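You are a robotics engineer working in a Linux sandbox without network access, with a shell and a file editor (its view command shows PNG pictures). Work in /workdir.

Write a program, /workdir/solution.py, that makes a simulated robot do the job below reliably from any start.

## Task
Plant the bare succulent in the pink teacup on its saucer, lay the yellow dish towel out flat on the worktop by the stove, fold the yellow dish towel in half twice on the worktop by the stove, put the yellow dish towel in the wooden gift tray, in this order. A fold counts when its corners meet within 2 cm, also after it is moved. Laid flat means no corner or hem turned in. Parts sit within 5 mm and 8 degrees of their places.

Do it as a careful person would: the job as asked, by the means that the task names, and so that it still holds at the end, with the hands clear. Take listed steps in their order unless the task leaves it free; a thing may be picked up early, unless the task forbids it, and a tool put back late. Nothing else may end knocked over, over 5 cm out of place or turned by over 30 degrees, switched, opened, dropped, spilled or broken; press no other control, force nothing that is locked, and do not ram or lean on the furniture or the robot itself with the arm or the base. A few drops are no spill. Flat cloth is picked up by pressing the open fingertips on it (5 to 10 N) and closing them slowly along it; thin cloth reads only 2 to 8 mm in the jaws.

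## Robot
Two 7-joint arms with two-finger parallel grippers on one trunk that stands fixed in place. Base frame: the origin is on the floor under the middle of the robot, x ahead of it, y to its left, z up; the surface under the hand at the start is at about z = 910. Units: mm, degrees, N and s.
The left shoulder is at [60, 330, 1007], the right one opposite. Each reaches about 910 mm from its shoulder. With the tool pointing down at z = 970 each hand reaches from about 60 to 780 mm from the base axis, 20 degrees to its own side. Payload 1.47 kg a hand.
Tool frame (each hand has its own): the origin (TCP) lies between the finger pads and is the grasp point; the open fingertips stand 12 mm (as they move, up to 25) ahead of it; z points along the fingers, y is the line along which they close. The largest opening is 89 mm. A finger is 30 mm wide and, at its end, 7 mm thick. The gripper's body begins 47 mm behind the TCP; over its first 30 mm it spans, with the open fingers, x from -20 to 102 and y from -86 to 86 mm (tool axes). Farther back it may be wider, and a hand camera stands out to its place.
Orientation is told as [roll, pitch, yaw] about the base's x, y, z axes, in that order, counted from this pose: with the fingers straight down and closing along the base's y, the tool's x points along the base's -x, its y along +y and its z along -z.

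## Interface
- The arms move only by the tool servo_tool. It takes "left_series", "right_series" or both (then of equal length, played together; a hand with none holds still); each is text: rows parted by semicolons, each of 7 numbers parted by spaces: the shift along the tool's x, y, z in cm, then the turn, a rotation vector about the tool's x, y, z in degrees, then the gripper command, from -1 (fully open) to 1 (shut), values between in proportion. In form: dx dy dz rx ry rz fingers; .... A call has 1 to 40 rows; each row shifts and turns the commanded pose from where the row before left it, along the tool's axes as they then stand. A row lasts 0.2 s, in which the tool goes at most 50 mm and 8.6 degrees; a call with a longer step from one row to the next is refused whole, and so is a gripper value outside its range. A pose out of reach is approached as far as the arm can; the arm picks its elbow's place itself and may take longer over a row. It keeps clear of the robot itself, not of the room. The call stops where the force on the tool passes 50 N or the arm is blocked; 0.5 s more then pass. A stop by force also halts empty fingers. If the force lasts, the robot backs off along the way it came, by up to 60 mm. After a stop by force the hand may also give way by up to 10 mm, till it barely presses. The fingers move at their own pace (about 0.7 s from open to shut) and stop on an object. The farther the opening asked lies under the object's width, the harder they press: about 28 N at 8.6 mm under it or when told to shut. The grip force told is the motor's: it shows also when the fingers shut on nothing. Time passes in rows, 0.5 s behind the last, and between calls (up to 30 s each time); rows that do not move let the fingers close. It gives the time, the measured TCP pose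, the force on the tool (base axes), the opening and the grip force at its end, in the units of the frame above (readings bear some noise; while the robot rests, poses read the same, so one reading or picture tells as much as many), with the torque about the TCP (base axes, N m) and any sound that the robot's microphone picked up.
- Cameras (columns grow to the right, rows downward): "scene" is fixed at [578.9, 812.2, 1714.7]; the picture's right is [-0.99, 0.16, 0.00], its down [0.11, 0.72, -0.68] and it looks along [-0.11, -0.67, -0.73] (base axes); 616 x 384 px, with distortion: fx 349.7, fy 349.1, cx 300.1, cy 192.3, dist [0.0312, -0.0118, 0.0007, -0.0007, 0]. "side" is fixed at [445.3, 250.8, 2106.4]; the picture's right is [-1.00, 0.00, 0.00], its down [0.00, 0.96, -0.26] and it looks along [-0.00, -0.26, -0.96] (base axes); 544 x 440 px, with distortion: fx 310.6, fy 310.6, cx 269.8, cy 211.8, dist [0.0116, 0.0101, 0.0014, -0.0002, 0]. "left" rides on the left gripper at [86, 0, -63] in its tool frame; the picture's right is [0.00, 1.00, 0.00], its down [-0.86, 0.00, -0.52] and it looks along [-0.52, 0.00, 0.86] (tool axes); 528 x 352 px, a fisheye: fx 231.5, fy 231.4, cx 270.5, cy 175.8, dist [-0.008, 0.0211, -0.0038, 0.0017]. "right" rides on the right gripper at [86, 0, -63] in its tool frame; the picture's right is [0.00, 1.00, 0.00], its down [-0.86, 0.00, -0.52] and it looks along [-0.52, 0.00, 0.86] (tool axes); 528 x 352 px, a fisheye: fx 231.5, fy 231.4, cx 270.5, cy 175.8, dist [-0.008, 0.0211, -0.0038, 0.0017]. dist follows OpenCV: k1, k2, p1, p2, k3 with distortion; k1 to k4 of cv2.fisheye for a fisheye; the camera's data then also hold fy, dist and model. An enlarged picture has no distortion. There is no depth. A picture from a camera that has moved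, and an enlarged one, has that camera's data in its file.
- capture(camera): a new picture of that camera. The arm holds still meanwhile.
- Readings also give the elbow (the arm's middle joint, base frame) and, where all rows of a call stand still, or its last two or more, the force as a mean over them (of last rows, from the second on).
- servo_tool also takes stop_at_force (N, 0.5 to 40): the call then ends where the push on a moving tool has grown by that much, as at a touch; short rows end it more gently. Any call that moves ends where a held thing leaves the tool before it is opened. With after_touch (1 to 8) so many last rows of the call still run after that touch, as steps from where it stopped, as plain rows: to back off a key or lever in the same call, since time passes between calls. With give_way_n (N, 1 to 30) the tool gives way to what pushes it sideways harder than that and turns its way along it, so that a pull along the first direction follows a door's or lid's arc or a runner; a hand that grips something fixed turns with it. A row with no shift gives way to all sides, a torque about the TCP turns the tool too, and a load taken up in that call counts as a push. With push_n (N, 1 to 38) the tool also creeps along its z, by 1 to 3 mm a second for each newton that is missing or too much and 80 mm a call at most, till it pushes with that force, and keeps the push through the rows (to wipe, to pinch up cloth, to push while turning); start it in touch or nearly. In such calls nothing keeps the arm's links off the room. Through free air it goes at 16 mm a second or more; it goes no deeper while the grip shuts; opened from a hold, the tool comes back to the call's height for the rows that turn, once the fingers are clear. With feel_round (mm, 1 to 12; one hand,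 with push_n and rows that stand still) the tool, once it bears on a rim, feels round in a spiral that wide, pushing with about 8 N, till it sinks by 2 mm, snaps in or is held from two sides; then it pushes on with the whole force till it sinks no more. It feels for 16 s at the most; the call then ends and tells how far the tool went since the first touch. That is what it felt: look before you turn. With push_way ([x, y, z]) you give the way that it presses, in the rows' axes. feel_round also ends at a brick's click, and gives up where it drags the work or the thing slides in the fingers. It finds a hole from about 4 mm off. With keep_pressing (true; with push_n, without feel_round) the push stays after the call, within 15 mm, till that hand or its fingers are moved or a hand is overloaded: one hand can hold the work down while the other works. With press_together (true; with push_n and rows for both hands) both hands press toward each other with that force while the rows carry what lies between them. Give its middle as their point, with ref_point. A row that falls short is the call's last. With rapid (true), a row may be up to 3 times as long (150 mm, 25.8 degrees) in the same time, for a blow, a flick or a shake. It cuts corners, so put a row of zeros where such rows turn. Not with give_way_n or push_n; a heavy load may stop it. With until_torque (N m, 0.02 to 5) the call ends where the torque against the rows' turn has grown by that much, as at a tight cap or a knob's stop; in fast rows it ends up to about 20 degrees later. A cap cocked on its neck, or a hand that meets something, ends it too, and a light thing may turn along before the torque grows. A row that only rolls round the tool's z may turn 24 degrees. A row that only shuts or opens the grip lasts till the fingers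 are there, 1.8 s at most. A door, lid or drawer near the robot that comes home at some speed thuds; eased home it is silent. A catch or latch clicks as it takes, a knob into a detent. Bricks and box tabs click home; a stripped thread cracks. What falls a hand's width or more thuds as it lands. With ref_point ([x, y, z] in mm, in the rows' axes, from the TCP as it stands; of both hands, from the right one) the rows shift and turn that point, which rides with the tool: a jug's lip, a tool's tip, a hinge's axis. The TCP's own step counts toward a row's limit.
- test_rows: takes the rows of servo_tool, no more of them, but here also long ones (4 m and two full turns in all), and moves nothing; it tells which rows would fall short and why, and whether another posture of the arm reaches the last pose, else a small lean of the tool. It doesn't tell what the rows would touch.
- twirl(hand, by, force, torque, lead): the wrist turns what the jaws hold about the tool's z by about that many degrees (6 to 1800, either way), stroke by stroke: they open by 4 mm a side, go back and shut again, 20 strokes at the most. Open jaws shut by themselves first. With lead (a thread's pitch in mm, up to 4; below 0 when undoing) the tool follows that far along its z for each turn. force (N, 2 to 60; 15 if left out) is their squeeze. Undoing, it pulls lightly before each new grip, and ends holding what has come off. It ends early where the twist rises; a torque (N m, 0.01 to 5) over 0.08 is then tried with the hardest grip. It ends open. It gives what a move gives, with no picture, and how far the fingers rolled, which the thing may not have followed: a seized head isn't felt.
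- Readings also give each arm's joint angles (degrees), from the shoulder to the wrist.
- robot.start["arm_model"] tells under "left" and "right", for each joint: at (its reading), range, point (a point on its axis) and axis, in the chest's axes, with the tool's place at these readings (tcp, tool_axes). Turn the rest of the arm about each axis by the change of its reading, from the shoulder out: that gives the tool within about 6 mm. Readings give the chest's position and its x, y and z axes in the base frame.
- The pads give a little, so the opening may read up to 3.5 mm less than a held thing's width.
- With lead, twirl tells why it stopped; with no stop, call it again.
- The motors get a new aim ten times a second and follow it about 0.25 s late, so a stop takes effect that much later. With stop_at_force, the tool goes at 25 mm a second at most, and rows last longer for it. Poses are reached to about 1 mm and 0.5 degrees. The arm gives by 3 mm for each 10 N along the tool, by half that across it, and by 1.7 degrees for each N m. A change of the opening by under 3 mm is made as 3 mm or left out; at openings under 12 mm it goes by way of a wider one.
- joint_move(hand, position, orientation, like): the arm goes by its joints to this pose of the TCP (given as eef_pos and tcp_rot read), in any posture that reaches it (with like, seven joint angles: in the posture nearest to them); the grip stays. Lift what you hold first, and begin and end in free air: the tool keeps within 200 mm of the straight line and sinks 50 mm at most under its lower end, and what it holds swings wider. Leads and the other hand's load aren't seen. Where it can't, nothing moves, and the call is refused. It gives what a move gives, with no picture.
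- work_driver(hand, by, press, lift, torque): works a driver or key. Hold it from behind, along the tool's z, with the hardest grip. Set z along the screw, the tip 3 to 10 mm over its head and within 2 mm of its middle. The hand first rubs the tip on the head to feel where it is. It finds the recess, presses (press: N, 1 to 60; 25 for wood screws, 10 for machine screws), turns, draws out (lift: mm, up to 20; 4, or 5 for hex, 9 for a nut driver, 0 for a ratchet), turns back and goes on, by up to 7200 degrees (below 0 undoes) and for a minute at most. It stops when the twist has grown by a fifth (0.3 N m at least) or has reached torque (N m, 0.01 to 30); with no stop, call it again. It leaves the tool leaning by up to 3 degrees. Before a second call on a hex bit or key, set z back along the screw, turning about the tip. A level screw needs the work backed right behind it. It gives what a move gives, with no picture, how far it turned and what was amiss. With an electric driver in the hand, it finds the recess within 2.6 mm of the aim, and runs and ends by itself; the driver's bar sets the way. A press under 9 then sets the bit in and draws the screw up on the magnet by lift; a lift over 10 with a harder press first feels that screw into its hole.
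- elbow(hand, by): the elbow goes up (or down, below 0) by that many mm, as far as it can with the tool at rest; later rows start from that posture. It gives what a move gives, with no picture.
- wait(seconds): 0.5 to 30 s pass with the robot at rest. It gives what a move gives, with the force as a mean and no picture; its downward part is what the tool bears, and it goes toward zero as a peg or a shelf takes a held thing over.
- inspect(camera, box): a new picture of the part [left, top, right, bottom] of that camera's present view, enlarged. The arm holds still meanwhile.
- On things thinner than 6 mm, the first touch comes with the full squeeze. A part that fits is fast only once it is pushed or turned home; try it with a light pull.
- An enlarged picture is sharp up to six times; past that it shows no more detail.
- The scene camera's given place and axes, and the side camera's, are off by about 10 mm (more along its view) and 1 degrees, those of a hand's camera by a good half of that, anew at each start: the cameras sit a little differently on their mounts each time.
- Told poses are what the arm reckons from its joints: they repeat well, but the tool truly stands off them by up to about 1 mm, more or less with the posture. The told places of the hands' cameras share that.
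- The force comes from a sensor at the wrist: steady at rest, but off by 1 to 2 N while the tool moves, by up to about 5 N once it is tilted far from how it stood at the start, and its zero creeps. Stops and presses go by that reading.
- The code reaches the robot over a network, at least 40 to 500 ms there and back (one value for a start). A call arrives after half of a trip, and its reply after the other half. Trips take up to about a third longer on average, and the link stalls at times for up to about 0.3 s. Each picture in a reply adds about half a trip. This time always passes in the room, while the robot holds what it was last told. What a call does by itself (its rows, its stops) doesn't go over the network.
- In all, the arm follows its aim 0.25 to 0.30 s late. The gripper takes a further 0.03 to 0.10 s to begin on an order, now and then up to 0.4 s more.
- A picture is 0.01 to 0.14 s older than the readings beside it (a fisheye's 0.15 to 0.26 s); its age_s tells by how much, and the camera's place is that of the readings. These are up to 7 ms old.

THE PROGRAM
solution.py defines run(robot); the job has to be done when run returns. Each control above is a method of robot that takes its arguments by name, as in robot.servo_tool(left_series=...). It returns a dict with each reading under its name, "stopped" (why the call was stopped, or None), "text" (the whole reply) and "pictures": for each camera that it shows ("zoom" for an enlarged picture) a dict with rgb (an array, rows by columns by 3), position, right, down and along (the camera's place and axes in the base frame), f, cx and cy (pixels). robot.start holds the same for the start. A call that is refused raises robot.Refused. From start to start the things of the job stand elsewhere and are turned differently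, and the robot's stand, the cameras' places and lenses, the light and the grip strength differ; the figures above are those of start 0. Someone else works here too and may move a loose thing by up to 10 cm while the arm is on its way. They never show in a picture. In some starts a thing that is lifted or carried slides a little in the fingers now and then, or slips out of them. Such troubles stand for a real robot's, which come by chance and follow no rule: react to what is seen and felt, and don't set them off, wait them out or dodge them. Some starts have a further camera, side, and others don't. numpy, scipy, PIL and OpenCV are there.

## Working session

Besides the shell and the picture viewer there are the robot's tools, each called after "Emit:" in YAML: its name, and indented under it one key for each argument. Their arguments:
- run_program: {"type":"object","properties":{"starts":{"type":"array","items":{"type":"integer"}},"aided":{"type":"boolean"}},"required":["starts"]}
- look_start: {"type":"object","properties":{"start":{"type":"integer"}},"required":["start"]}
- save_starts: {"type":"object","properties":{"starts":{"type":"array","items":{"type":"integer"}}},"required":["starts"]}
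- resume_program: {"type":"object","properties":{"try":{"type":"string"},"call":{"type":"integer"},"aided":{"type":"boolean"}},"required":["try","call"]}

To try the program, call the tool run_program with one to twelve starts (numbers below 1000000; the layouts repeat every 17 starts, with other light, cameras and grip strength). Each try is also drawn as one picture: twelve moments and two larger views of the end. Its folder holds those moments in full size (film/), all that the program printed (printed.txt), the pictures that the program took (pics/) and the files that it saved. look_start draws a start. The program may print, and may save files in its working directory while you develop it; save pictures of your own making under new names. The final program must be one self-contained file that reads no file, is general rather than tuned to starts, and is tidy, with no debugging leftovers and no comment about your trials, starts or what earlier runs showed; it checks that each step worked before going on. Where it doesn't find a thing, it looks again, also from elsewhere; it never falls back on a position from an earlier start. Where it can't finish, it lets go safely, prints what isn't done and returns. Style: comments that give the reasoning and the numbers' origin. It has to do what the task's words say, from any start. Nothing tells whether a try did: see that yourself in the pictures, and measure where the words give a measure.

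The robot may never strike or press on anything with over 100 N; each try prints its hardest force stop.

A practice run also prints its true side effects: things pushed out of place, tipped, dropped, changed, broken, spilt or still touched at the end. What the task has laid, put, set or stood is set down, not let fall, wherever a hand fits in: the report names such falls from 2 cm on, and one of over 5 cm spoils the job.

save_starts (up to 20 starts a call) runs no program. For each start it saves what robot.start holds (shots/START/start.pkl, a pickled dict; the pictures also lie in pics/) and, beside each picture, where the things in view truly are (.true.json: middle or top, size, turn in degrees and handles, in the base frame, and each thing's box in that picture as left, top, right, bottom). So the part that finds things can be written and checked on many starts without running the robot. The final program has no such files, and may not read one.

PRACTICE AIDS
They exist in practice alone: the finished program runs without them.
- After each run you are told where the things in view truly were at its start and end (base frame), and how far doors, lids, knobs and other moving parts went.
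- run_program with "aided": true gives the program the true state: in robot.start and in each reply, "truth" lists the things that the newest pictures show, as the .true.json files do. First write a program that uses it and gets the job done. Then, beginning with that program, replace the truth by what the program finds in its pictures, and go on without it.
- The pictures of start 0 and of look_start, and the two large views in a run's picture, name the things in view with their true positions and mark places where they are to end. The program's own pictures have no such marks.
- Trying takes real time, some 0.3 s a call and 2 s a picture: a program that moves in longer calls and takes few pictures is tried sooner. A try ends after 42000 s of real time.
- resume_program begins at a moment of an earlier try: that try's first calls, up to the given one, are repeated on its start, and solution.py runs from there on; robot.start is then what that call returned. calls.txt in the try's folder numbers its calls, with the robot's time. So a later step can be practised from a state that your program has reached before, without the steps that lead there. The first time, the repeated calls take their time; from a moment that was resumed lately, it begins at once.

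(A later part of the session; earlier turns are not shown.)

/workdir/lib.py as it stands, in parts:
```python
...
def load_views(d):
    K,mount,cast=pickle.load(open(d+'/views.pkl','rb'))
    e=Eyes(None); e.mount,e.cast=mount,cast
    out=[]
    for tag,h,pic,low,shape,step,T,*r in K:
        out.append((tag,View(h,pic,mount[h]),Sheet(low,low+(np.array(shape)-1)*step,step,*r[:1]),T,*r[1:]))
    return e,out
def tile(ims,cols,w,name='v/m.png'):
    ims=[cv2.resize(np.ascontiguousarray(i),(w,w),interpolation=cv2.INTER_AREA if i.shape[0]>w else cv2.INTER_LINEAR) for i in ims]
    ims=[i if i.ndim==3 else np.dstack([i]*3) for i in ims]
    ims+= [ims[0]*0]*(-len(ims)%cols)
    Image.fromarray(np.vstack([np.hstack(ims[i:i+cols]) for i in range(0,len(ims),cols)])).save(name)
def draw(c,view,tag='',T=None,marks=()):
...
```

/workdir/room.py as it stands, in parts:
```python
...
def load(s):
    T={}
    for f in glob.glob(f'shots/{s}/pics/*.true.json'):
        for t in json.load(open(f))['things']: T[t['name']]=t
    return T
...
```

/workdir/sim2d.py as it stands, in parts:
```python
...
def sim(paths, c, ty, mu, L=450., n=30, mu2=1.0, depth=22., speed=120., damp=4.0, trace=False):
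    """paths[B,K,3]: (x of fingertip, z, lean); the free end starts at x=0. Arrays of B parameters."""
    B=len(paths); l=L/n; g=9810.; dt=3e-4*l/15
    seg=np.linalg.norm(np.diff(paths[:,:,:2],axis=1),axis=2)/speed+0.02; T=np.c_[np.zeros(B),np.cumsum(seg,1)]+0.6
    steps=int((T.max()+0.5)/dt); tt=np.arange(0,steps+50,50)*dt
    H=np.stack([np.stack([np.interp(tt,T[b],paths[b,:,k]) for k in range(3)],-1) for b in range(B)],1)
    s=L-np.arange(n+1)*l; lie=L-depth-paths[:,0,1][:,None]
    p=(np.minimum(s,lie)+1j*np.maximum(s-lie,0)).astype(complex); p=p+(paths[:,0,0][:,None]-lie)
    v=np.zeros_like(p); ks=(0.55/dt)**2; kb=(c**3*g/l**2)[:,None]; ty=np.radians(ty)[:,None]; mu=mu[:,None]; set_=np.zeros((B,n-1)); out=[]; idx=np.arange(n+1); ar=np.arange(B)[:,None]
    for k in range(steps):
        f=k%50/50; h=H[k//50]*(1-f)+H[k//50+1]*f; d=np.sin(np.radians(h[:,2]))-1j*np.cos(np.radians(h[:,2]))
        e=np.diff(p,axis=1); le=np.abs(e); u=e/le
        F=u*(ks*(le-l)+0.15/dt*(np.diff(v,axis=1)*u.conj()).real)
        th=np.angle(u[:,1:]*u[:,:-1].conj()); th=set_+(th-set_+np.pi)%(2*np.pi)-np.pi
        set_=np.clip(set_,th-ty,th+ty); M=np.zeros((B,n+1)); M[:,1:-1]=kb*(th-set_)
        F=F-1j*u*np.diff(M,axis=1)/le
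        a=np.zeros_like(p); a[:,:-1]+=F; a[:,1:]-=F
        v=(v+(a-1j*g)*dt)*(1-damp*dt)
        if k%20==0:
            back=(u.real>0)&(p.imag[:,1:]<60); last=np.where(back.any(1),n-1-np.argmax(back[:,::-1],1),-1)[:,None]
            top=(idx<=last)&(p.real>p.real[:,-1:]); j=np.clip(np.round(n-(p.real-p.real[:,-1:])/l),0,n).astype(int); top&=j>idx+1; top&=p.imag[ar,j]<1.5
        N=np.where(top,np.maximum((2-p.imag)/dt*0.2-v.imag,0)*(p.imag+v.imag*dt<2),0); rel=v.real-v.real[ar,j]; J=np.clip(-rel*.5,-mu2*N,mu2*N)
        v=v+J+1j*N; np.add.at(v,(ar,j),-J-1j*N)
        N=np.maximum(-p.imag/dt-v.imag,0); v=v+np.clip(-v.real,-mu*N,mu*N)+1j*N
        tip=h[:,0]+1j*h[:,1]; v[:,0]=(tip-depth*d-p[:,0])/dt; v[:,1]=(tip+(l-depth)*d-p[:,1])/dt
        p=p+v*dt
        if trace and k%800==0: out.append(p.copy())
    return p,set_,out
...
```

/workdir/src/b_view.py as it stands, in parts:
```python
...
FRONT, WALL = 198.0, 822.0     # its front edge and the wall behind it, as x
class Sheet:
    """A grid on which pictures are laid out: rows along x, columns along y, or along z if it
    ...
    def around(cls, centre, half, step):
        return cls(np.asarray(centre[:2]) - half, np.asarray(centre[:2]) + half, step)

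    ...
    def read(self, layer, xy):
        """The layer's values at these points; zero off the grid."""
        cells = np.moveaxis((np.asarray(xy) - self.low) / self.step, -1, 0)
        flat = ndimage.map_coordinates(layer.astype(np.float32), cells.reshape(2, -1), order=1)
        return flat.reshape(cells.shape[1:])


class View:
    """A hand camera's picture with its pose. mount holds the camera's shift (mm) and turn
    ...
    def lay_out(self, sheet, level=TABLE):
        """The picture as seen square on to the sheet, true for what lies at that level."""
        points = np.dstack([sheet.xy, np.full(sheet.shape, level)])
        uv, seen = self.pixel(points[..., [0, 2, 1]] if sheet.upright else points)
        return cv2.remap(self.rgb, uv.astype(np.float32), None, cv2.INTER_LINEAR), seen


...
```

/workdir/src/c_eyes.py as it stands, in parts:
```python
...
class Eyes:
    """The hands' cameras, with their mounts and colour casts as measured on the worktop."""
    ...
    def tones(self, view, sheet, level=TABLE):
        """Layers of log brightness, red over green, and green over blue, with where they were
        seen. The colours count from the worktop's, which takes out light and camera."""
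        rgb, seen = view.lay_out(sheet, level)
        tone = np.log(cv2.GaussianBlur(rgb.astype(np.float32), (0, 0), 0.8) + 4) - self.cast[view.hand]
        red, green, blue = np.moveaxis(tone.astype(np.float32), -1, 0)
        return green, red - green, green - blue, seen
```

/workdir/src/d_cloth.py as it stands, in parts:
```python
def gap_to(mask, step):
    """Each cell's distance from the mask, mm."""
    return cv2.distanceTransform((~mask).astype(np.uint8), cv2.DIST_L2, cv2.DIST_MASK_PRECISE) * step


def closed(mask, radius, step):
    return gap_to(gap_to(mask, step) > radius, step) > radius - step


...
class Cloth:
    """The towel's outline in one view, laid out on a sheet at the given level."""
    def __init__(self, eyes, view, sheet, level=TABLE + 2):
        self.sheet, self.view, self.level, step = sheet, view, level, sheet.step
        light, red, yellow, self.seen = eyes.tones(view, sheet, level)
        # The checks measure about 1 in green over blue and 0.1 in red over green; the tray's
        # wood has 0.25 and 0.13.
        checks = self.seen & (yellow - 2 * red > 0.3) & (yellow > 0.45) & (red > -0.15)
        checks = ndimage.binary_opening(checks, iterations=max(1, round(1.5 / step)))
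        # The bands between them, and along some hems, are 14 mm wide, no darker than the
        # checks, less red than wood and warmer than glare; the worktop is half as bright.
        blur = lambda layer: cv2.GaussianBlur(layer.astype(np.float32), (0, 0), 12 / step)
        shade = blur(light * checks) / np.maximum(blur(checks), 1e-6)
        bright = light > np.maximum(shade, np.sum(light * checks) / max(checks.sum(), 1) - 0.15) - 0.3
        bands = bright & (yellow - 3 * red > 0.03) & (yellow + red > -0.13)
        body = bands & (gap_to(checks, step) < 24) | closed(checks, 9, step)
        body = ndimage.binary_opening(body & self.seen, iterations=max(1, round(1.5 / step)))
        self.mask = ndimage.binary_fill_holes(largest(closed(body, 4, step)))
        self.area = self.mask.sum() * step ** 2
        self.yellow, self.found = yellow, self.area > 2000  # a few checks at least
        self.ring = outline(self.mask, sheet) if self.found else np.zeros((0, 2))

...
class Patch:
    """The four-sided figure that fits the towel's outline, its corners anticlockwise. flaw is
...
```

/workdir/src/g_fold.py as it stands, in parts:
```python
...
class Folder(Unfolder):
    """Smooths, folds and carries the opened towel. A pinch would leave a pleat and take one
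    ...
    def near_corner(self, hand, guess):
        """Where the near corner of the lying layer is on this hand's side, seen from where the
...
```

View /workdir/v/m.png

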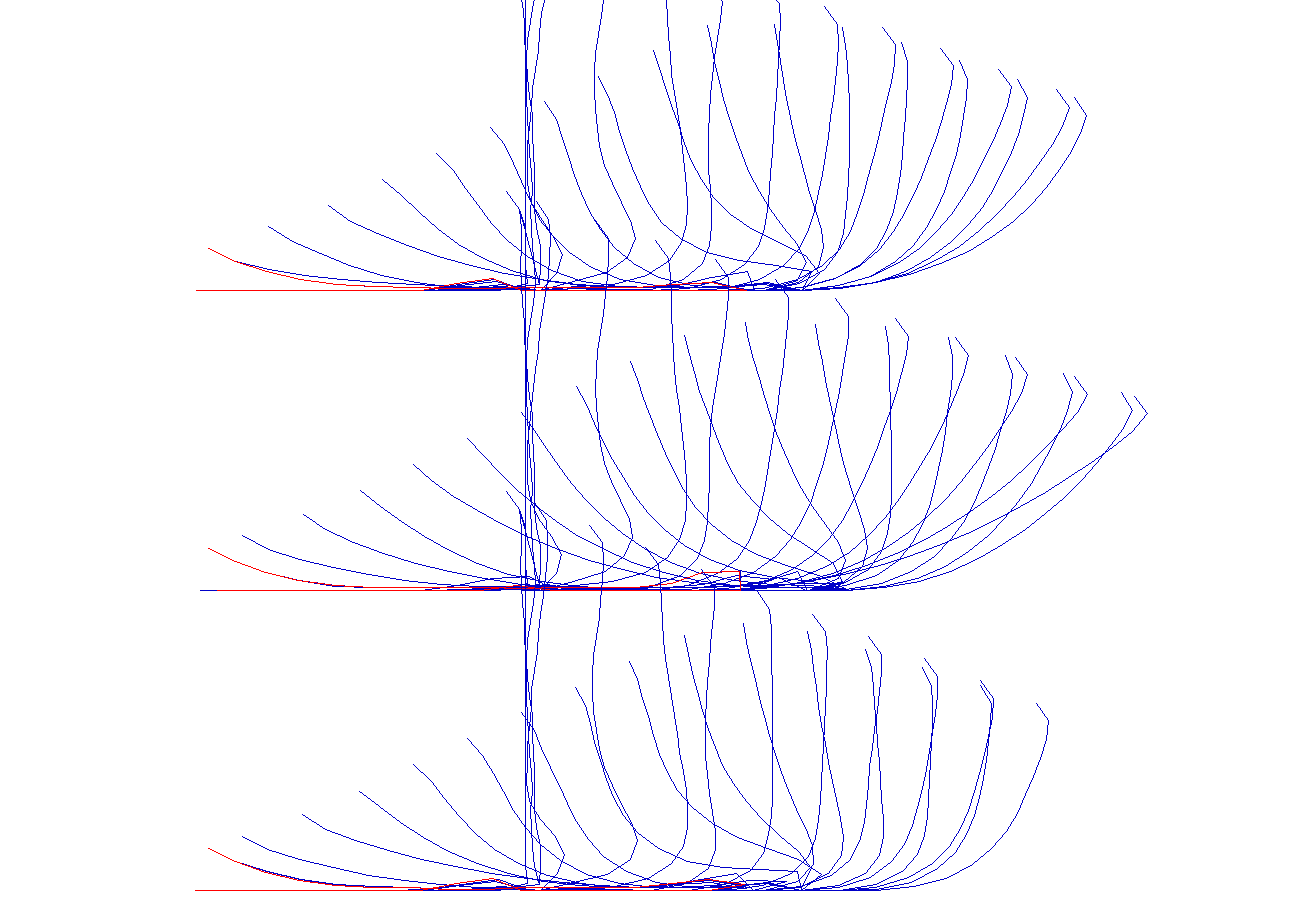

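```bash
cd /workdir; sed -i 's/set_=np.clip(set_,th-ty,th+ty);/set_=np.clip(set_,th-ty,th+ty)*(k*dt>0.6);/' sim2d.py; cat > s2.py <<'E'
from sim2d import *
import itertools,sys
L=float(sys.argv[1]); n=int(sys.argv[2]); F=L-22; r=L/2-22
def path(l1,l2,pull=3): return [(.3*F,.7*F,20),(22+r+15,r-15,5),(22+r-l1/2,r+l1/2,5),(22+40,40+l2,35),(22-pull,15,45)]
PP=[(10,10),(20,20),(30,10),(30,30),(40,20),(40,40),(55,20),(55,40),(70,30)]
Q=list(itertools.product((18,23,28),(35,50),(.2,.35,.6)))
P=np.array([path(*pp) for q in Q for pp in PP],float); A=np.array([q for q in Q for pp in PP],float)
p,s,_=sim(P,*A.T,L=L,n=n)
print('          ',' '.join(f'{str(pp):>14}' for pp in PP))
for i,q in enumerate(Q):
    row=[]
    for j in range(len(PP)):
        z=p[i*len(PP)+j]; row.append(f"{z[-1].real:4.0f}{z.real.max()-z[-1].real-L/2:4.0f} h{z.imag[5:].max():3.0f} ")
    print(f'{str(q):14}',' '.join(row))
E
time python3 s2.py 450 30
```

```text
                 (10, 10)       (20, 20)       (30, 10)       (30, 30)       (40, 20)       (40, 40)       (55, 20)       (55, 40)       (70, 30)
(18, 35, 0.2)   -35  13 h  7   -20  -0 h 14   -34  12 h  9    -8  -0 h  6    -7  -0 h  2    -6  -0 h  2    -7  -0 h  3    -6  -0 h  3    -1 -15 h 13 
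(18, 35, 0.35)   -6  -0 h  5    -5  -1 h  6    -5  -1 h  5    -4  -1 h  5    -5  -1 h  4    -3  -3 h  8    -3  -3 h  9     2  -9 h 14     5 -15 h  6 
(18, 35, 0.6)    11 -15 h  5    11 -15 h  5    11 -15 h  4    11 -15 h  5    11 -15 h  5    11 -15 h  5    11 -15 h  5    11 -15 h  5    11 -16 h  6 
(18, 50, 0.2)   -35  14 h  6   -24  -0 h 15   -35  14 h  6   -12  -0 h 10    -7  -0 h  3    -6  -0 h  2    -7  -0 h  2    -6  -0 h  3    -1 -15 h 12 
(18, 50, 0.35)   -7  -0 h  5    -6  -0 h  4    -6  -1 h  6    -4  -1 h  5    -5  -0 h  3    -3  -3 h  8    -2  -4 h 11     4 -11 h 15     5 -15 h  5 
(18, 50, 0.6)     4 -12 h 15     6 -14 h 15     9 -15 h 15    11 -15 h 14    11 -15 h 14    11 -15 h 14    11 -15 h 14    11 -15 h 10    11 -15 h  3 
(23, 35, 0.2)   -32   7 h 16   -27   5 h 14   -31   9 h 12   -18  -0 h 14   -10  -0 h  8    -7  -0 h  5    -8  -1 h  9    -4  -2 h  8    -6  -0 h  3 
(23, 35, 0.35)  -10  -0 h  9   -10  -0 h 10   -11  -0 h 10    -8  -0 h  8    -6  -0 h  4    -5  -0 h  4    -1  -5 h 11     0  -6 h 12    -3  -4 h 10 
(23, 35, 0.6)    -4  -1 h  6    -4  -1 h  7    -4  -1 h  7    -4  -1 h  8     0  -7 h 12     3 -10 h 14     3 -10 h 14     3 -10 h 14     3 -10 h 14 
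(23, 50, 0.2)   -38  15 h  8   -35  14 h  6   -35  14 h  4   -30   9 h 12   -34  13 h  7   -11  -0 h 10   -22  -0 h 15    -7  -0 h  5    -6  -0 h  3 
(23, 50, 0.35)  -14  -0 h 13   -12  -0 h 11   -12  -0 h 11    -9  -0 h 10    -9  -0 h 10    -6  -1 h  9    -8  -0 h  9    -5  -1 h  4    -5  -0 h  4 
(23, 50, 0.6)     3 -11 h 15     3 -13 h 17     3 -12 h 16     3 -12 h 16     3 -12 h 16     3 -10 h 14     2  -9 h 14     3 -10 h 14     3 -10 h 14 
(28, 35, 0.2)   -43  15 h 14   -36  14 h  7   -36  13 h 11   -32  11 h 10   -32  11 h 10   -15  -0 h 13   -31  10 h 11   -10  -0 h 11    -5  -0 h  3 
(28, 35, 0.35)  -16  -0 h 14   -33  13 h  7   -16  -0 h 14   -13  -0 h 14   -13  -0 h 14    -9  -0 h 13   -11  -2 h 19    -6  -1 h 11    -5  -0 h  4 
(28, 35, 0.6)     1 -10 h 18     1 -11 h 19     1 -11 h 18     1 -11 h 19     1 -11 h 18     1  -9 h 16     1 -14 h 22     1  -8 h 13     1  -7 h 13 
(28, 50, 0.2)   -40  13 h 16   -34  11 h 15   -37  13 h 13   -29   7 h 14   -32  11 h 10   -13  -1 h 17   -32  10 h 11   -12  -1 h 16   -17  -0 h 17 
(28, 50, 0.35)   -4 -10 h 24    -5  -8 h 22    -5  -8 h 23    -5  -7 h 22    -5  -9 h 23    -6  -4 h 18    -4  -9 h 22    -5  -3 h 15    -4  -5 h 18 
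(28, 50, 0.6)     1 -15 h 24     1 -13 h 23     1 -15 h 24     1 -13 h 22     1 -14 h 23     1 -10 h 19     1 -12 h 22     1  -8 h 16     1  -9 h 16 
real	0m14.469s
user	0m14.285s
sys	0m0.260s
```

```bash
cd /workdir; cat > s2.py <<'E'
from sim2d import *
import itertools,sys
L=float(sys.argv[1]); n=int(sys.argv[2]); F=L-22; r=L/2-22
pre=[(.3*F,.7*F,20),(.8*F+30,.3*F,20),(22+r+15+30,r-15,5)]
def path(o,l1,l2,l3,pull=3): return pre+[(o+22+r-l1/2,r+l1/2,5),(o+22+r/2,r/2+l3,20),(o+22+30,30+l2,35),(o+22-pull,15,45)]
PP=eval(sys.argv[3]); k=float(sys.argv[4])
Q=list(itertools.product((19*k,23*k,27*k),(48,),(.15,.2,.25,.35,.5)))
p,_,_=sim(np.array([pre]*len(Q),float),*np.array(Q,float).T,L=L,n=n); O=p[:,-1].real
P=np.array([path(o,*pp) for o in O for pp in PP],float); A=np.array([q for q in Q for pp in PP],float)
p,s,_=sim(P,*A.T,L=L,n=n)
print('               ',''.join(f'{str(pp):>14}' for pp in PP))
for i,q in enumerate(Q):
    row=[]
    for j in range(len(PP)):
        z=p[i*len(PP)+j]; row.append(f"{z[-1].real-O[i]:4.0f}{z.real.max()-z[-1].real-L/2:4.0f} h{z.imag[5:].max():3.0f}")
    print(f'c{q[0]:.0f} mu{q[2]:.2f} {O[i]-30:4.0f}',' '.join(row))
E
time python3 s2.py 450 30 "[(10,10,10),(40,40,40),(50,30,50),(50,50,50),(60,20,50),(60,40,60),(70,30,50),(80,20,50),(30,50,60),(20,60,60)]" 1
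```

```text
                  (10, 10, 10)  (40, 40, 40)  (50, 30, 50)  (50, 50, 50)  (60, 20, 50)  (60, 40, 60)  (70, 30, 50)  (80, 20, 50)  (30, 50, 60)  (20, 60, 60)
c19 mu0.15   -6  -36  15 h  3   -6  -0 h  2   -7  -0 h  2   -8  -0 h  2   -8  -0 h  3   -0 -15 h 11   -0 -15 h 14   -1 -15 h  8   -7  -0 h  2  -15  -0 h  4
c19 mu0.20  -12  -35  14 h  5   -5  -0 h  3   -6  -0 h  2   -4  -2 h  6   -2  -5 h 11   -0 -15 h 13   -0 -15 h 13   -0 -15 h  6   -5  -1 h  5  -12  -0 h  4
c19 mu0.25  -19  -35  14 h  6   -5  -1 h  4   -6  -0 h  3   -4  -2 h  7   -0 -11 h 14   -0 -15 h 12   -0 -15 h 13   -0 -15 h  7   -4  -1 h  6   -9  -0 h  3
c19 mu0.35  -25  -33  13 h  8   -5  -1 h  4   -5  -0 h  3   -3  -2 h  7   -1  -5 h 11   -0 -15 h 11   -0 -15 h 14   -0 -15 h  7   -4  -2 h  6   -4  -1 h  5
c19 mu0.50  -21   -4  -2 h  8   -2  -4 h 10   -0  -6 h 12   -0  -6 h 12   -0 -10 h 14   -0 -15 h 11   -0 -15 h 14   -0 -15 h  6   -0  -6 h 12   -0  -6 h 12
c23 mu0.15   -6  -39  15 h  7  -10  -0 h  9   -7  -0 h  3   -7  -0 h  3   -8  -0 h  3   -5  -1 h  4   -7  -0 h  3   -7  -0 h  3   -7  -0 h  3  -10   0 h  5
c23 mu0.20  -12  -38  15 h  7   -9  -0 h  8   -6  -0 h  3   -4  -1 h  5   -7  -0 h  3   -5  -1 h  4   -6  -0 h  3   -7  -0 h  3   -4  -1 h  5  -12   0 h  6
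c23 mu0.25  -18  -37  15 h  7   -8  -0 h  8   -6  -0 h  3   -4  -1 h  6   -6  -0 h  3   -5  -1 h  4   -6  -0 h  3   -6  -0 h  3   -4  -1 h  6   -9  -0 h  4
c23 mu0.35  -27  -14  -0 h 13   -7  -0 h  8   -5  -0 h  3   -3  -2 h  7   -5  -0 h  3   -4  -1 h  4   -5  -0 h  3   -5  -1 h  5   -3  -2 h  7   -0  -8 h 13
c23 mu0.50  -27   -5  -1 h 10   -0  -7 h 14   -1  -5 h 11   -0  -5 h 11   -1  -4 h 10   -0  -5 h 11   -1  -5 h 11   -2  -4 h 10   -0  -6 h 12    0  -9 h 14
c27 mu0.15   -6  -41  15 h 13  -16  -0 h 15   -9  -0 h 12   -9  -1 h 12  -13  -0 h 14   -6  -1 h  6   -9  -0 h 10   -7  -0 h  5   -6  -1 h  9   -6  -1 h  9
c27 mu0.20  -11  -39  14 h 14  -10  -1 h 15   -9  -0 h 12   -6  -2 h 12  -13  -0 h 14   -5  -1 h  6   -8  -0 h 10   -6  -1 h  6   -5  -2 h  9   -7  -1 h 10
c27 mu0.25  -17  -36  12 h 14   -9  -1 h 15   -8  -1 h 12   -4  -3 h 14   -8  -1 h 13   -5  -1 h  6   -6  -1 h 10   -5  -1 h  7   -4  -2 h  9   -0  -8 h 13
c27 mu0.35  -26  -11  -4 h 20   -6  -3 h 16   -5  -2 h 13   -3  -4 h 14   -6  -3 h 15   -4  -2 h  7   -3  -3 h 11   -3  -3 h  9   -3  -2 h 10   -0  -8 h 13
c27 mu0.50  -29   -0 -13 h 23   -0  -9 h 18   -0  -7 h 15   -0  -7 h 15   -0  -8 h 16   -0  -5 h 11   -0  -5 h 12   -0  -5 h 11   -0  -5 h 11    0  -8 h 13
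real	0m16.921s
user	0m16.857s
sys	0m0.160s
```

```bash
cd /workdir; for k in 1 1.25; do python3 s2.py 315 22 "[(10,10,10),(30,30,30),(40,40,40),(50,30,50),(50,50,50),(60,40,60),(70,30,50),(70,50,70),(80,40,80)]" $k | grep -v "mu0.20\|mu0.35"; done
```

```text
                  (10, 10, 10)  (30, 30, 30)  (40, 40, 40)  (50, 30, 50)  (50, 50, 50)  (60, 40, 60)  (70, 30, 50)  (70, 50, 70)  (80, 40, 80)
c19 mu0.15   -4  -36  14 h  2   -7  -0 h  3   -7  -0 h  2   -6  -0 h  3    3 -14 h 14   -1 -14 h  7   -1  -7 h 12   -1 -14 h  3   -0 -14 h  3
c19 mu0.25  -11  -35  14 h  2   -7  -0 h  3   -5  -1 h  4   -6  -0 h  3   -0 -14 h 14   -0 -14 h  7   -0  -7 h 12   -0 -14 h  3   -0 -14 h  3
c19 mu0.50  -25   -6  -0 h  5   -5  -0 h  3   -1  -4 h 10   -0  -7 h 12   -0 -14 h 14   -0 -14 h  7   -0  -9 h 13   -0 -14 h  3   -0 -14 h  3
c23 mu0.15   -5  -35  14 h  4  -10  -0 h  9   -6  -0 h  3   -6  -0 h  4   -8   0 h  4   -6  -0 h  4   -6  -0 h  4   11 -14 h 13   -1 -14 h  4
c23 mu0.25  -11  -34  13 h  5   -8  -0 h  7   -5  -1 h  5   -6  -0 h  4   -4  -2 h  8   -5  -1 h  5   -6  -0 h  4   -0 -14 h 14   -1 -14 h  4
c23 mu0.50  -24   -4  -6 h 16   -0  -6 h 12   -0  -5 h 11   -0  -6 h 11   -0  -6 h 11   -0  -5 h 11   -0  -5 h 11   -0 -14 h 14   -0 -14 h  4
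c27 mu0.15   -6  -35  14 h  7  -10  -0 h 12   -8  -1 h 10   -6  -0 h  6   -5  -1 h  7   -5  -1 h  7   -7  -1 h  8   -5  -1 h  7   -6  -1 h  7
c27 mu0.25  -10  -32  12 h  9   -7  -1 h 13   -5  -2 h 11   -5  -1 h  7   -4  -2 h  8   -4  -2 h  8   -5  -1 h  7   -3  -2 h  9   -4  -2 h  8
c27 mu0.50  -23   -0 -12 h 21   -0  -7 h 15   -0  -6 h 12   -0  -5 h 11   -0  -5 h 11   -0  -5 h 11   -0  -5 h 11   -0  -5 h 11   -0  -5 h 11
                  (10, 10, 10)  (30, 30, 30)  (40, 40, 40)  (50, 30, 50)  (50, 50, 50)  (60, 40, 60)  (70, 30, 50)  (70, 50, 70)  (80, 40, 80)
c24 mu0.15   -5  -35  14 h  4  -11  -0 h  9   -6  -0 h  4   -6  -0 h  4   -8   0 h  4   -6  -0 h  4   -6  -0 h  4    4 -12 h 14    0 -14 h  9
c24 mu0.25  -11  -34  13 h  6   -8  -0 h  8   -5  -1 h  5   -6  -0 h  4   -3  -3 h  8   -5  -1 h  5   -6  -0 h  4    1 -10 h 14   -0 -14 h  9
c24 mu0.50  -24   -1  -9 h 18   -0  -7 h 13   -0  -5 h 11   -0  -5 h 11   -0  -6 h 11   -0  -5 h 11   -0  -5 h 11   -0 -10 h 14   -0 -14 h  8
c29 mu0.15   -7  -35  13 h 10  -11  -1 h 14   -7  -1 h 11   -8  -1 h 12   -5  -1 h  8   -6  -1 h  7   -9  -1 h 13   -5  -2 h  9   -5  -1 h  8
c29 mu0.25  -10  -15  -1 h 19   -6  -3 h 15   -4  -2 h 12   -5  -2 h 12   -4  -2 h  9   -4  -2 h  9   -5  -2 h 12   -3  -3 h 10   -4  -2 h  9
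c29 mu0.50  -23   -0 -14 h 25   -0  -8 h 17   -0  -6 h 15   -0  -7 h 15   -0  -6 h 13   -0  -6 h 13   -0  -6 h 15   -0  -6 h 13   -0  -6 h 13
c34 mu0.15   -7  -34  12 h 11   -9  -2 h 16   -5  -2 h 11  -10  -1 h 16   -4  -2 h 11   -6  -2 h 13  -10  -1 h 16   -6  -1 h 10  -10  -1 h 16
c34 mu0.25  -10   -1 -15 h 30   -3  -6 h 19   -3  -3 h 12   -2  -6 h 19   -1  -6 h 16   -3  -3 h 12   -3  -6 h 19   -1  -6 h 16   -3  -3 h 12
c34 mu0.50  -20   -0 -15 h 30   -0  -8 h 20   -0  -6 h 15   -0  -8 h 20   -0  -7 h 16   -0  -6 h 15   -0  -8 h 20   -0  -7 h 16   -0  -6 h 15
```

```bash
cd /workdir; cat > t15.py <<'E'
from lib import *
import pickle
keep=[]
for s in (6,1,2,13):
    e,V=load_views(f'runs/047_start{s}')
    sel=[x for x in V if 'yellow dish towel' in x[3] and not x[2].upright and (x[3]['yellow dish towel']['lies_open']>0.93 and ('is_flat' in x[0] or 'near_c' in x[0]) or 0.48<x[3]['yellow dish towel']['lies_open']<0.7 and any(k in x[0] for k in('near_c','fold','turn')))]
    keep+=[(s,e.cast,t,v.hand,v.picture,e.mount[v.hand],sh.low,sh.shape,sh.step,T['yellow dish towel']) for t,v,sh,T,l in sel]
    del V
pickle.dump(keep,open('v/flat.pkl','wb')); print(len(keep),[ (k[0],k[2]) for k in keep])
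E
python3 t15.py | cut -c1-1500; cat > t16.py <<'E'
from lib import *
def flats():
    for s,cast,t,h,pic,m,low,shape,step,T in pickle.load(open('v/flat.pkl','rb')):
        e=Eyes(None); e.cast=cast
        yield s,t,e,View(h,pic,m),Sheet(low,low+(np.array(shape)-1)*step,step),T
if __name__=='__main__':
  ims=[]
  for s,t,e,v,sh,T in flats():
    if (s,t) not in((6,'184is_flat'),(2,'709is_flat'),(13,'213is_flat'),(1,'171is_flat'),(2,'779near_corner')): continue
    c=np.array(T['own_corners']); c=c[np.argsort(c[:,0])[:2]]; c=c[np.argmin(c[:,1])]
    S=Sheet.around(c[:2]+(15,20),70,0.5); l,r,y,seen=e.tones(v,S,912); rgb,_=v.lay_out(S,912)
    g=lambda a,lo,hi:np.clip((a-lo)/(hi-lo)*255,0,255).astype(np.uint8)
    cm=lambda a:cv2.applyColorMap(a,cv2.COLORMAP_JET)[...,::-1]
    ims+=[rgb,cm(g(l,3.5,5.6)),cm(g(r,-.25,.25)),cm(g(y,-.3,.7)),cm(g(y-2*r,-.3,.7))]
  tile(ims,5,260)
E
python3 t16.py
```

```text
56 [(6, '158is_flat'), (6, '161is_flat'), (6, '169near_corner'), (6, '171near_corner'), (6, '184is_flat'), (6, '192near_corner'), (6, '194near_corner'), (6, '200is_flat'), (6, '208near_corner'), (6, '210near_corner'), (6, '220near_corner'), (6, '222near_corner'), (6, '229fold'), (6, '237turn'), (6, '245near_corner'), (6, '247near_corner'), (6, '797is_flat'), (6, '809is_flat'), (6, '812is_flat'), (6, '824is_flat'), (6, '836is_flat'), (1, '168is_flat'), (1, '171is_flat'), (1, '183is_flat'), (1, '195is_flat'), (1, '366is_flat'), (2, '694near_corner'), (2, '696near_corner'), (2, '709is_flat'), (2, '717near_corner'), (2, '719near_corner'), (2, '732is_flat'), (2, '740near_corner'), (2, '742near_corner'), (2, '752near_corner'), (2, '754near_corner'), (2, '761fold'), (2, '769turn'), (2, '777near_corner'), (2, '779near_corner'), (13, '114is_flat'), (13, '126is_flat'), (13, '129is_flat'),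 (13, '141is_flat'), (13, '153is_flat'), (13, '198is_flat'), (13, '210is_flat'), (13, '213is_flat'), (13, '225is_flat'), (13, '237is_flat'), (13, '352is_flat'), (13, '355is_flat'), (13, '367is_flat'), (13, '370is_flat'), (13, '382is_flat'), (13, '394is_flat')]
```

View /workdir/v/m.png

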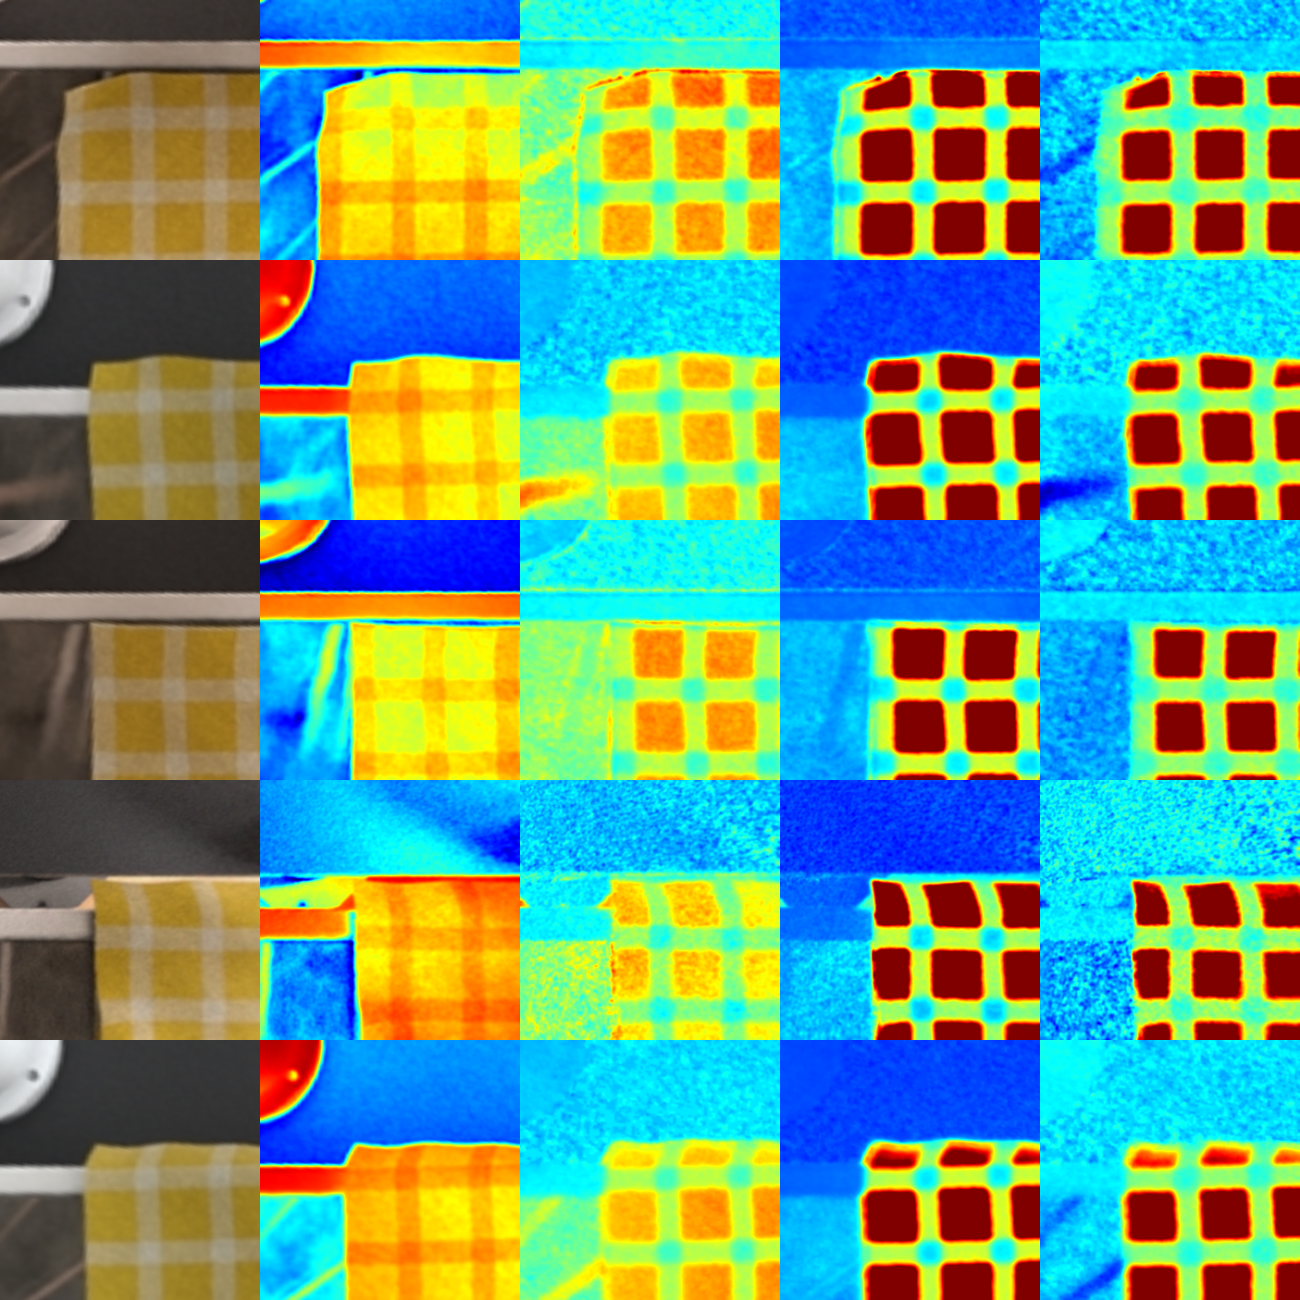

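```bash
cd /workdir; python3 - <<'E'
s=open('src/d_cloth.py').read()
s=s.replace("""        body = bands & (gap_to(checks, step) < 24) | closed(checks, 9, step)
""","""        # The worktop's front has a white trim, from which only a band's tint of 0.28 tells it.
        tinted = checks | bands & (yellow > 0.15) & (gap_to(checks, step) < 16)
        bands &= sheet.xy[..., 0] > FRONT + 20
        body = bands & (gap_to(checks, step) < 24) | closed(tinted, 9, step)
""")
open('src/d_cloth.py','w').write(s)
E
cat > t17.py <<'E'
from t16 import *
ims=[]
for s,t,e,v,sh,T in flats():
    c=Cloth(e,v,sh); C=np.array(T['own_corners'])
    if 'near' in t:
        f=Folder(None,e); e.close_up=lambda *a:v; g=sh.low+100; p=f.near_corner(v.hand,g); k=C[np.argmin(np.linalg.norm(C[:,:2]-g,axis=1))]
        print(s,t,v.hand,p.round(),k-(0,0,910)); ims.append(draw(c,v,f'{s} {t}',{'yellow dish towel':T},[p]))
    else:
        P=Patch(c); print(s,t,P.sides.round(),round(P.flaw),T['lies_open'],C[:,2]-910,C[:,0].min())
tile(ims,6,250)
E
python3 t17.py
```

```text
6 158is_flat [453. 299. 438. 322.] 28 0.95 [ 1.  1. 14.  1.] 252.0
6 161is_flat [455. 300. 438. 322.] 29 0.95 [ 1.  1. 14.  1.] 252.0
6 169near_corner left [178. 155.] [182. 155.  -7.]
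6 171near_corner right [ 175. -157.] [ 176. -157.   -1.]
6 184is_flat [458. 315. 458. 320.] 12 1.0 [ 1.  1.  1. 28.] 213.0
6 192near_corner left [172. 163.] [174. 158.  -4.]
6 194near_corner right [ 193. -143.] [ 212. -137.   28.]
6 200is_flat [454. 316. 459. 321.] 12 1.0 [ 1.  1. -4. 28.] 174.0
6 208near_corner left [171. 158.] [175. 156.  -8.]
6 210near_corner right [ 174. -153.] [ 190. -139.   28.]
6 220near_corner left [267. 168.] [268. 170.   1.]
6 222near_corner right [ 254. -145.] [ 256. -145.    1.]
6 229fold [243. 321. 244. 321.] 6 0.55 [ 1.  1.  5. 19.] 222.0
6 237turn [319. 246. 320. 244.] 7 0.54 [ 1.  1.  5. 19.] 243.0
6 245near_corner left [170. 120.] [177. -90.  -1.]
6 247near_corner right [ 171. -120.] [ 175. -119.   -7.]
6 797is_flat [438. 301. 452. 327.] 22 0.96 [ 1. 23. 12. 10.] 254.0
6 809is_flat [450. 308. 451. 321.] 23 0.98 [ 0. 20.  7.  9.] 177.0
6 812is_flat [450. 308. 448. 319.] 21 0.98 [ 0. 20.  7.  9.] 177.0
6 824is_flat [448. 308. 442. 319.] 19 0.97 [-13.  21.   8.   8.] 177.0
6 836is_flat [444. 308. 437. 320.] 16 0.97 [-16.  20.   8.   8.] 168.0
1 168is_flat [456. 312. 457. 314.] 32 0.97 [ 1.  1.  0. -3.] 179.0
1 171is_flat [456. 312. 454. 313.] 13 0.97 [ 1.  1.  0. -3.] 179.0
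1 183is_flat [450. 311. 442. 317.] 13 0.97 [  1.   1.  -8. -12.] 178.0
1 195is_flat [444. 311. 438. 316.] 12 0.96 [  1.   1. -13. -18.] 173.0
1 366is_flat [460. 316. 457. 323.] 13 0.99 [ 1. 17.  1. 24.] 218.0
2 694near_corner left [177. 150.] [180. 151.   0.]
2 696near_corner right [ 178. -164.] [ 182. -158.   -2.]
2 709is_flat [457. 315. 465. 322.] 7 1.0 [3. 7. 1. 6.] 209.0
2 717near_corner left [173. 158.] [175. 153.   0.]
2 719near_corner right [ 176. -159.] [ 176. -157.  -11.]
2 732is_flat [460. 321. 463. 319.] 5 1.0 [ 3. 11.  3.  1.] 212.0
2 740near_corner left [174. 158.] [176. 157.  -4.]
2 742near_corner right [ 171. -161.] [ 177. -157.  -10.]
2 752near_corner left [226. 154.] [237. 150.   8.]
2 754near_corner right [ 235. -164.] [ 239. -165.    2.]
2 761fold [230. 323. 231. 322.] 14 0.52 [2. 4. 6. 2.] 227.0
2 769turn [320. 232. 320. 230.] 3 0.51 [2. 3. 5. 2.] 248.0
2 777near_corner left [170. 113.] [ 178. -110.   -4.]
2 779near_corner right [ 171. -114.] [ 174. -113.   -4.]
13 114is_flat [449. 298. 439. 323.] 17 0.95 [1. 1. 1. 2.] 256.0
13 126is_flat [453. 309. 457. 317.] 32 0.98 [ 1.  1. -5.  1.] 180.0
13 129is_flat [448. 309. 457. 317.] 10 0.98 [ 1.  1. -5.  1.] 180.0
13 141is_flat [436. 310. 455. 317.] 10 0.99 [  1.   1. -15.   1.] 179.0
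13 153is_flat [432. 314. 448. 320.] 11 0.96 [  1.   1. -19.   0.] 173.0
13 198is_flat [453. 302. 443. 327.] 17 0.97 [11.  1.  1.  1.] 238.0
13 210is_flat [448. 312. 455. 322.] 20 1.0 [ 6.  1. -7. -4.] 178.0
13 213is_flat [447. 311. 454. 321.] 9 1.0 [ 6.  1. -7. -4.] 178.0
13 225is_flat [438. 311. 445. 323.] 9 0.99 [  7.   1. -16. -10.] 177.0
13 237is_flat [422. 310. 441. 323.] 9 0.96 [  7.   1. -27. -15.] 175.0
13 352is_flat [445. 291. 466. 327.] 18 0.95 [1. 9. 5. 1.] 280.0
13 355is_flat [445. 291. 466. 327.] 18 0.95 [1. 9. 5. 1.] 280.0
13 367is_flat [433. 311. 443. 317.] 28 0.97 [ 0.  7. 10.  1.] 180.0
13 370is_flat [451. 309. 459. 316.] 14 0.97 [ 0.  7. 10.  1.] 180.0
13 382is_flat [443. 309. 456. 319.] 15 0.98 [-8. -6. 10.  1.] 178.0
13 394is_flat [437. 311. 451. 317.] 14 0.96 [-12. -10.   9.   1.] 174.0
```

View /workdir/v/m.png

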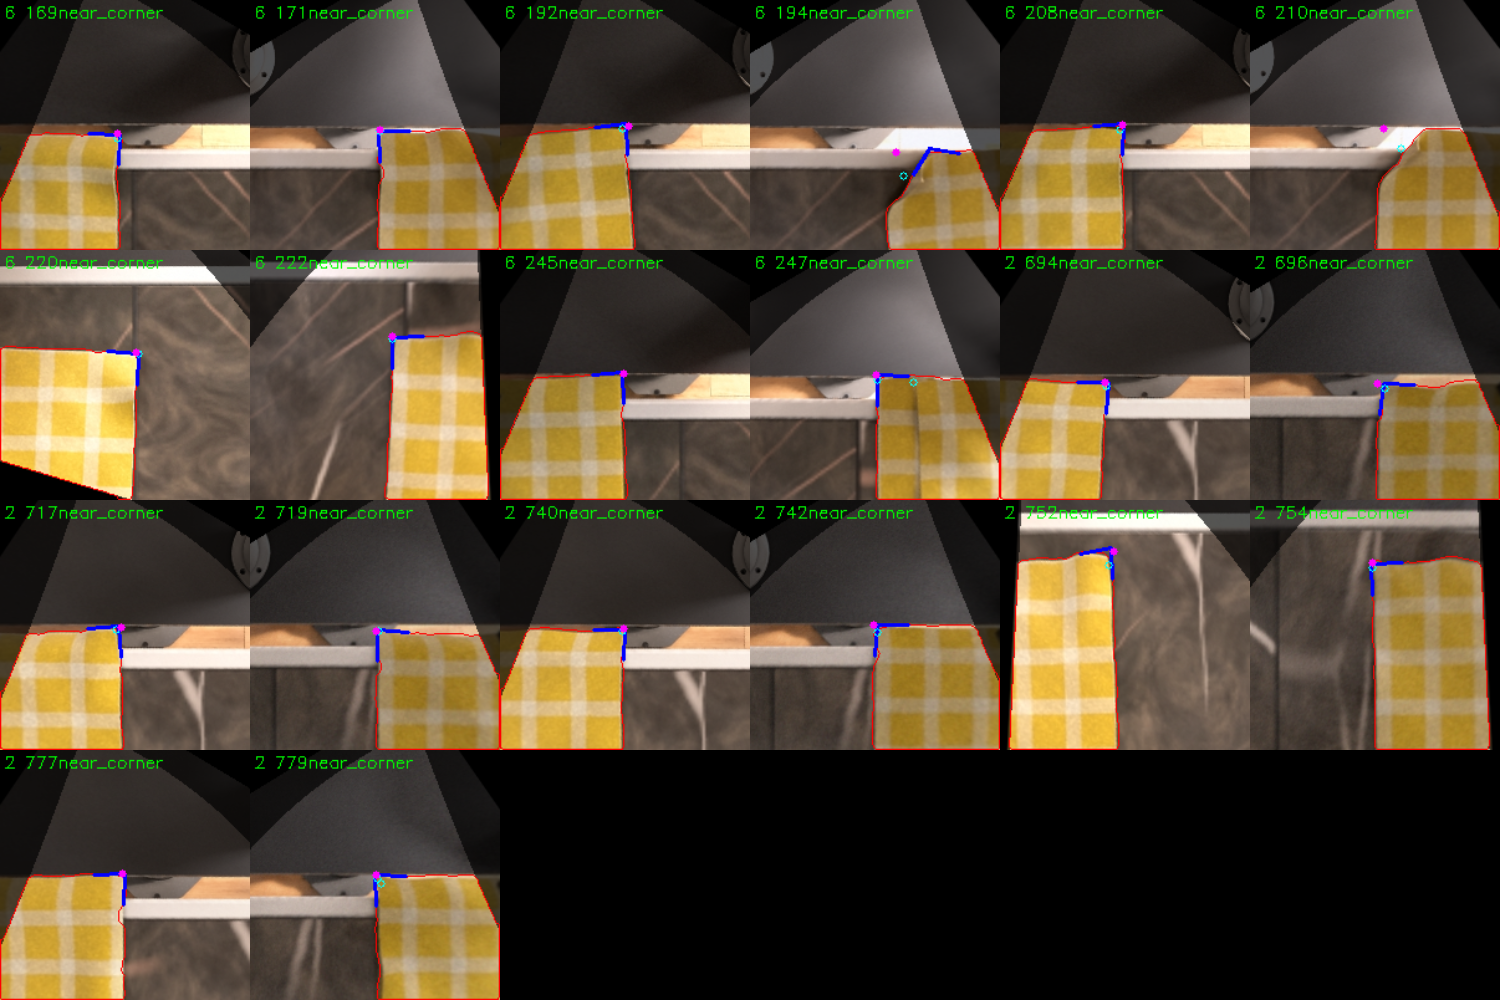

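```bash
cd /workdir; cat > t17.py <<'E'
from t16 import *
ims=[]
for s,t,e,v,sh,T in flats():
    if (s,t) not in((2,'761fold'),(1,'171is_flat'),(1,'366is_flat'),(6,'184is_flat'),(1,'168is_flat'),(13,'370is_flat')): continue
    c=Cloth(e,v,sh); P=Patch(c); ims.append(draw(c,v,f'{s} {t} {P.flaw:.0f}',{'yellow dish towel':T},P.corners))
tile(ims,3,520)
E
python3 t17.py
```

```text
(no output)
```

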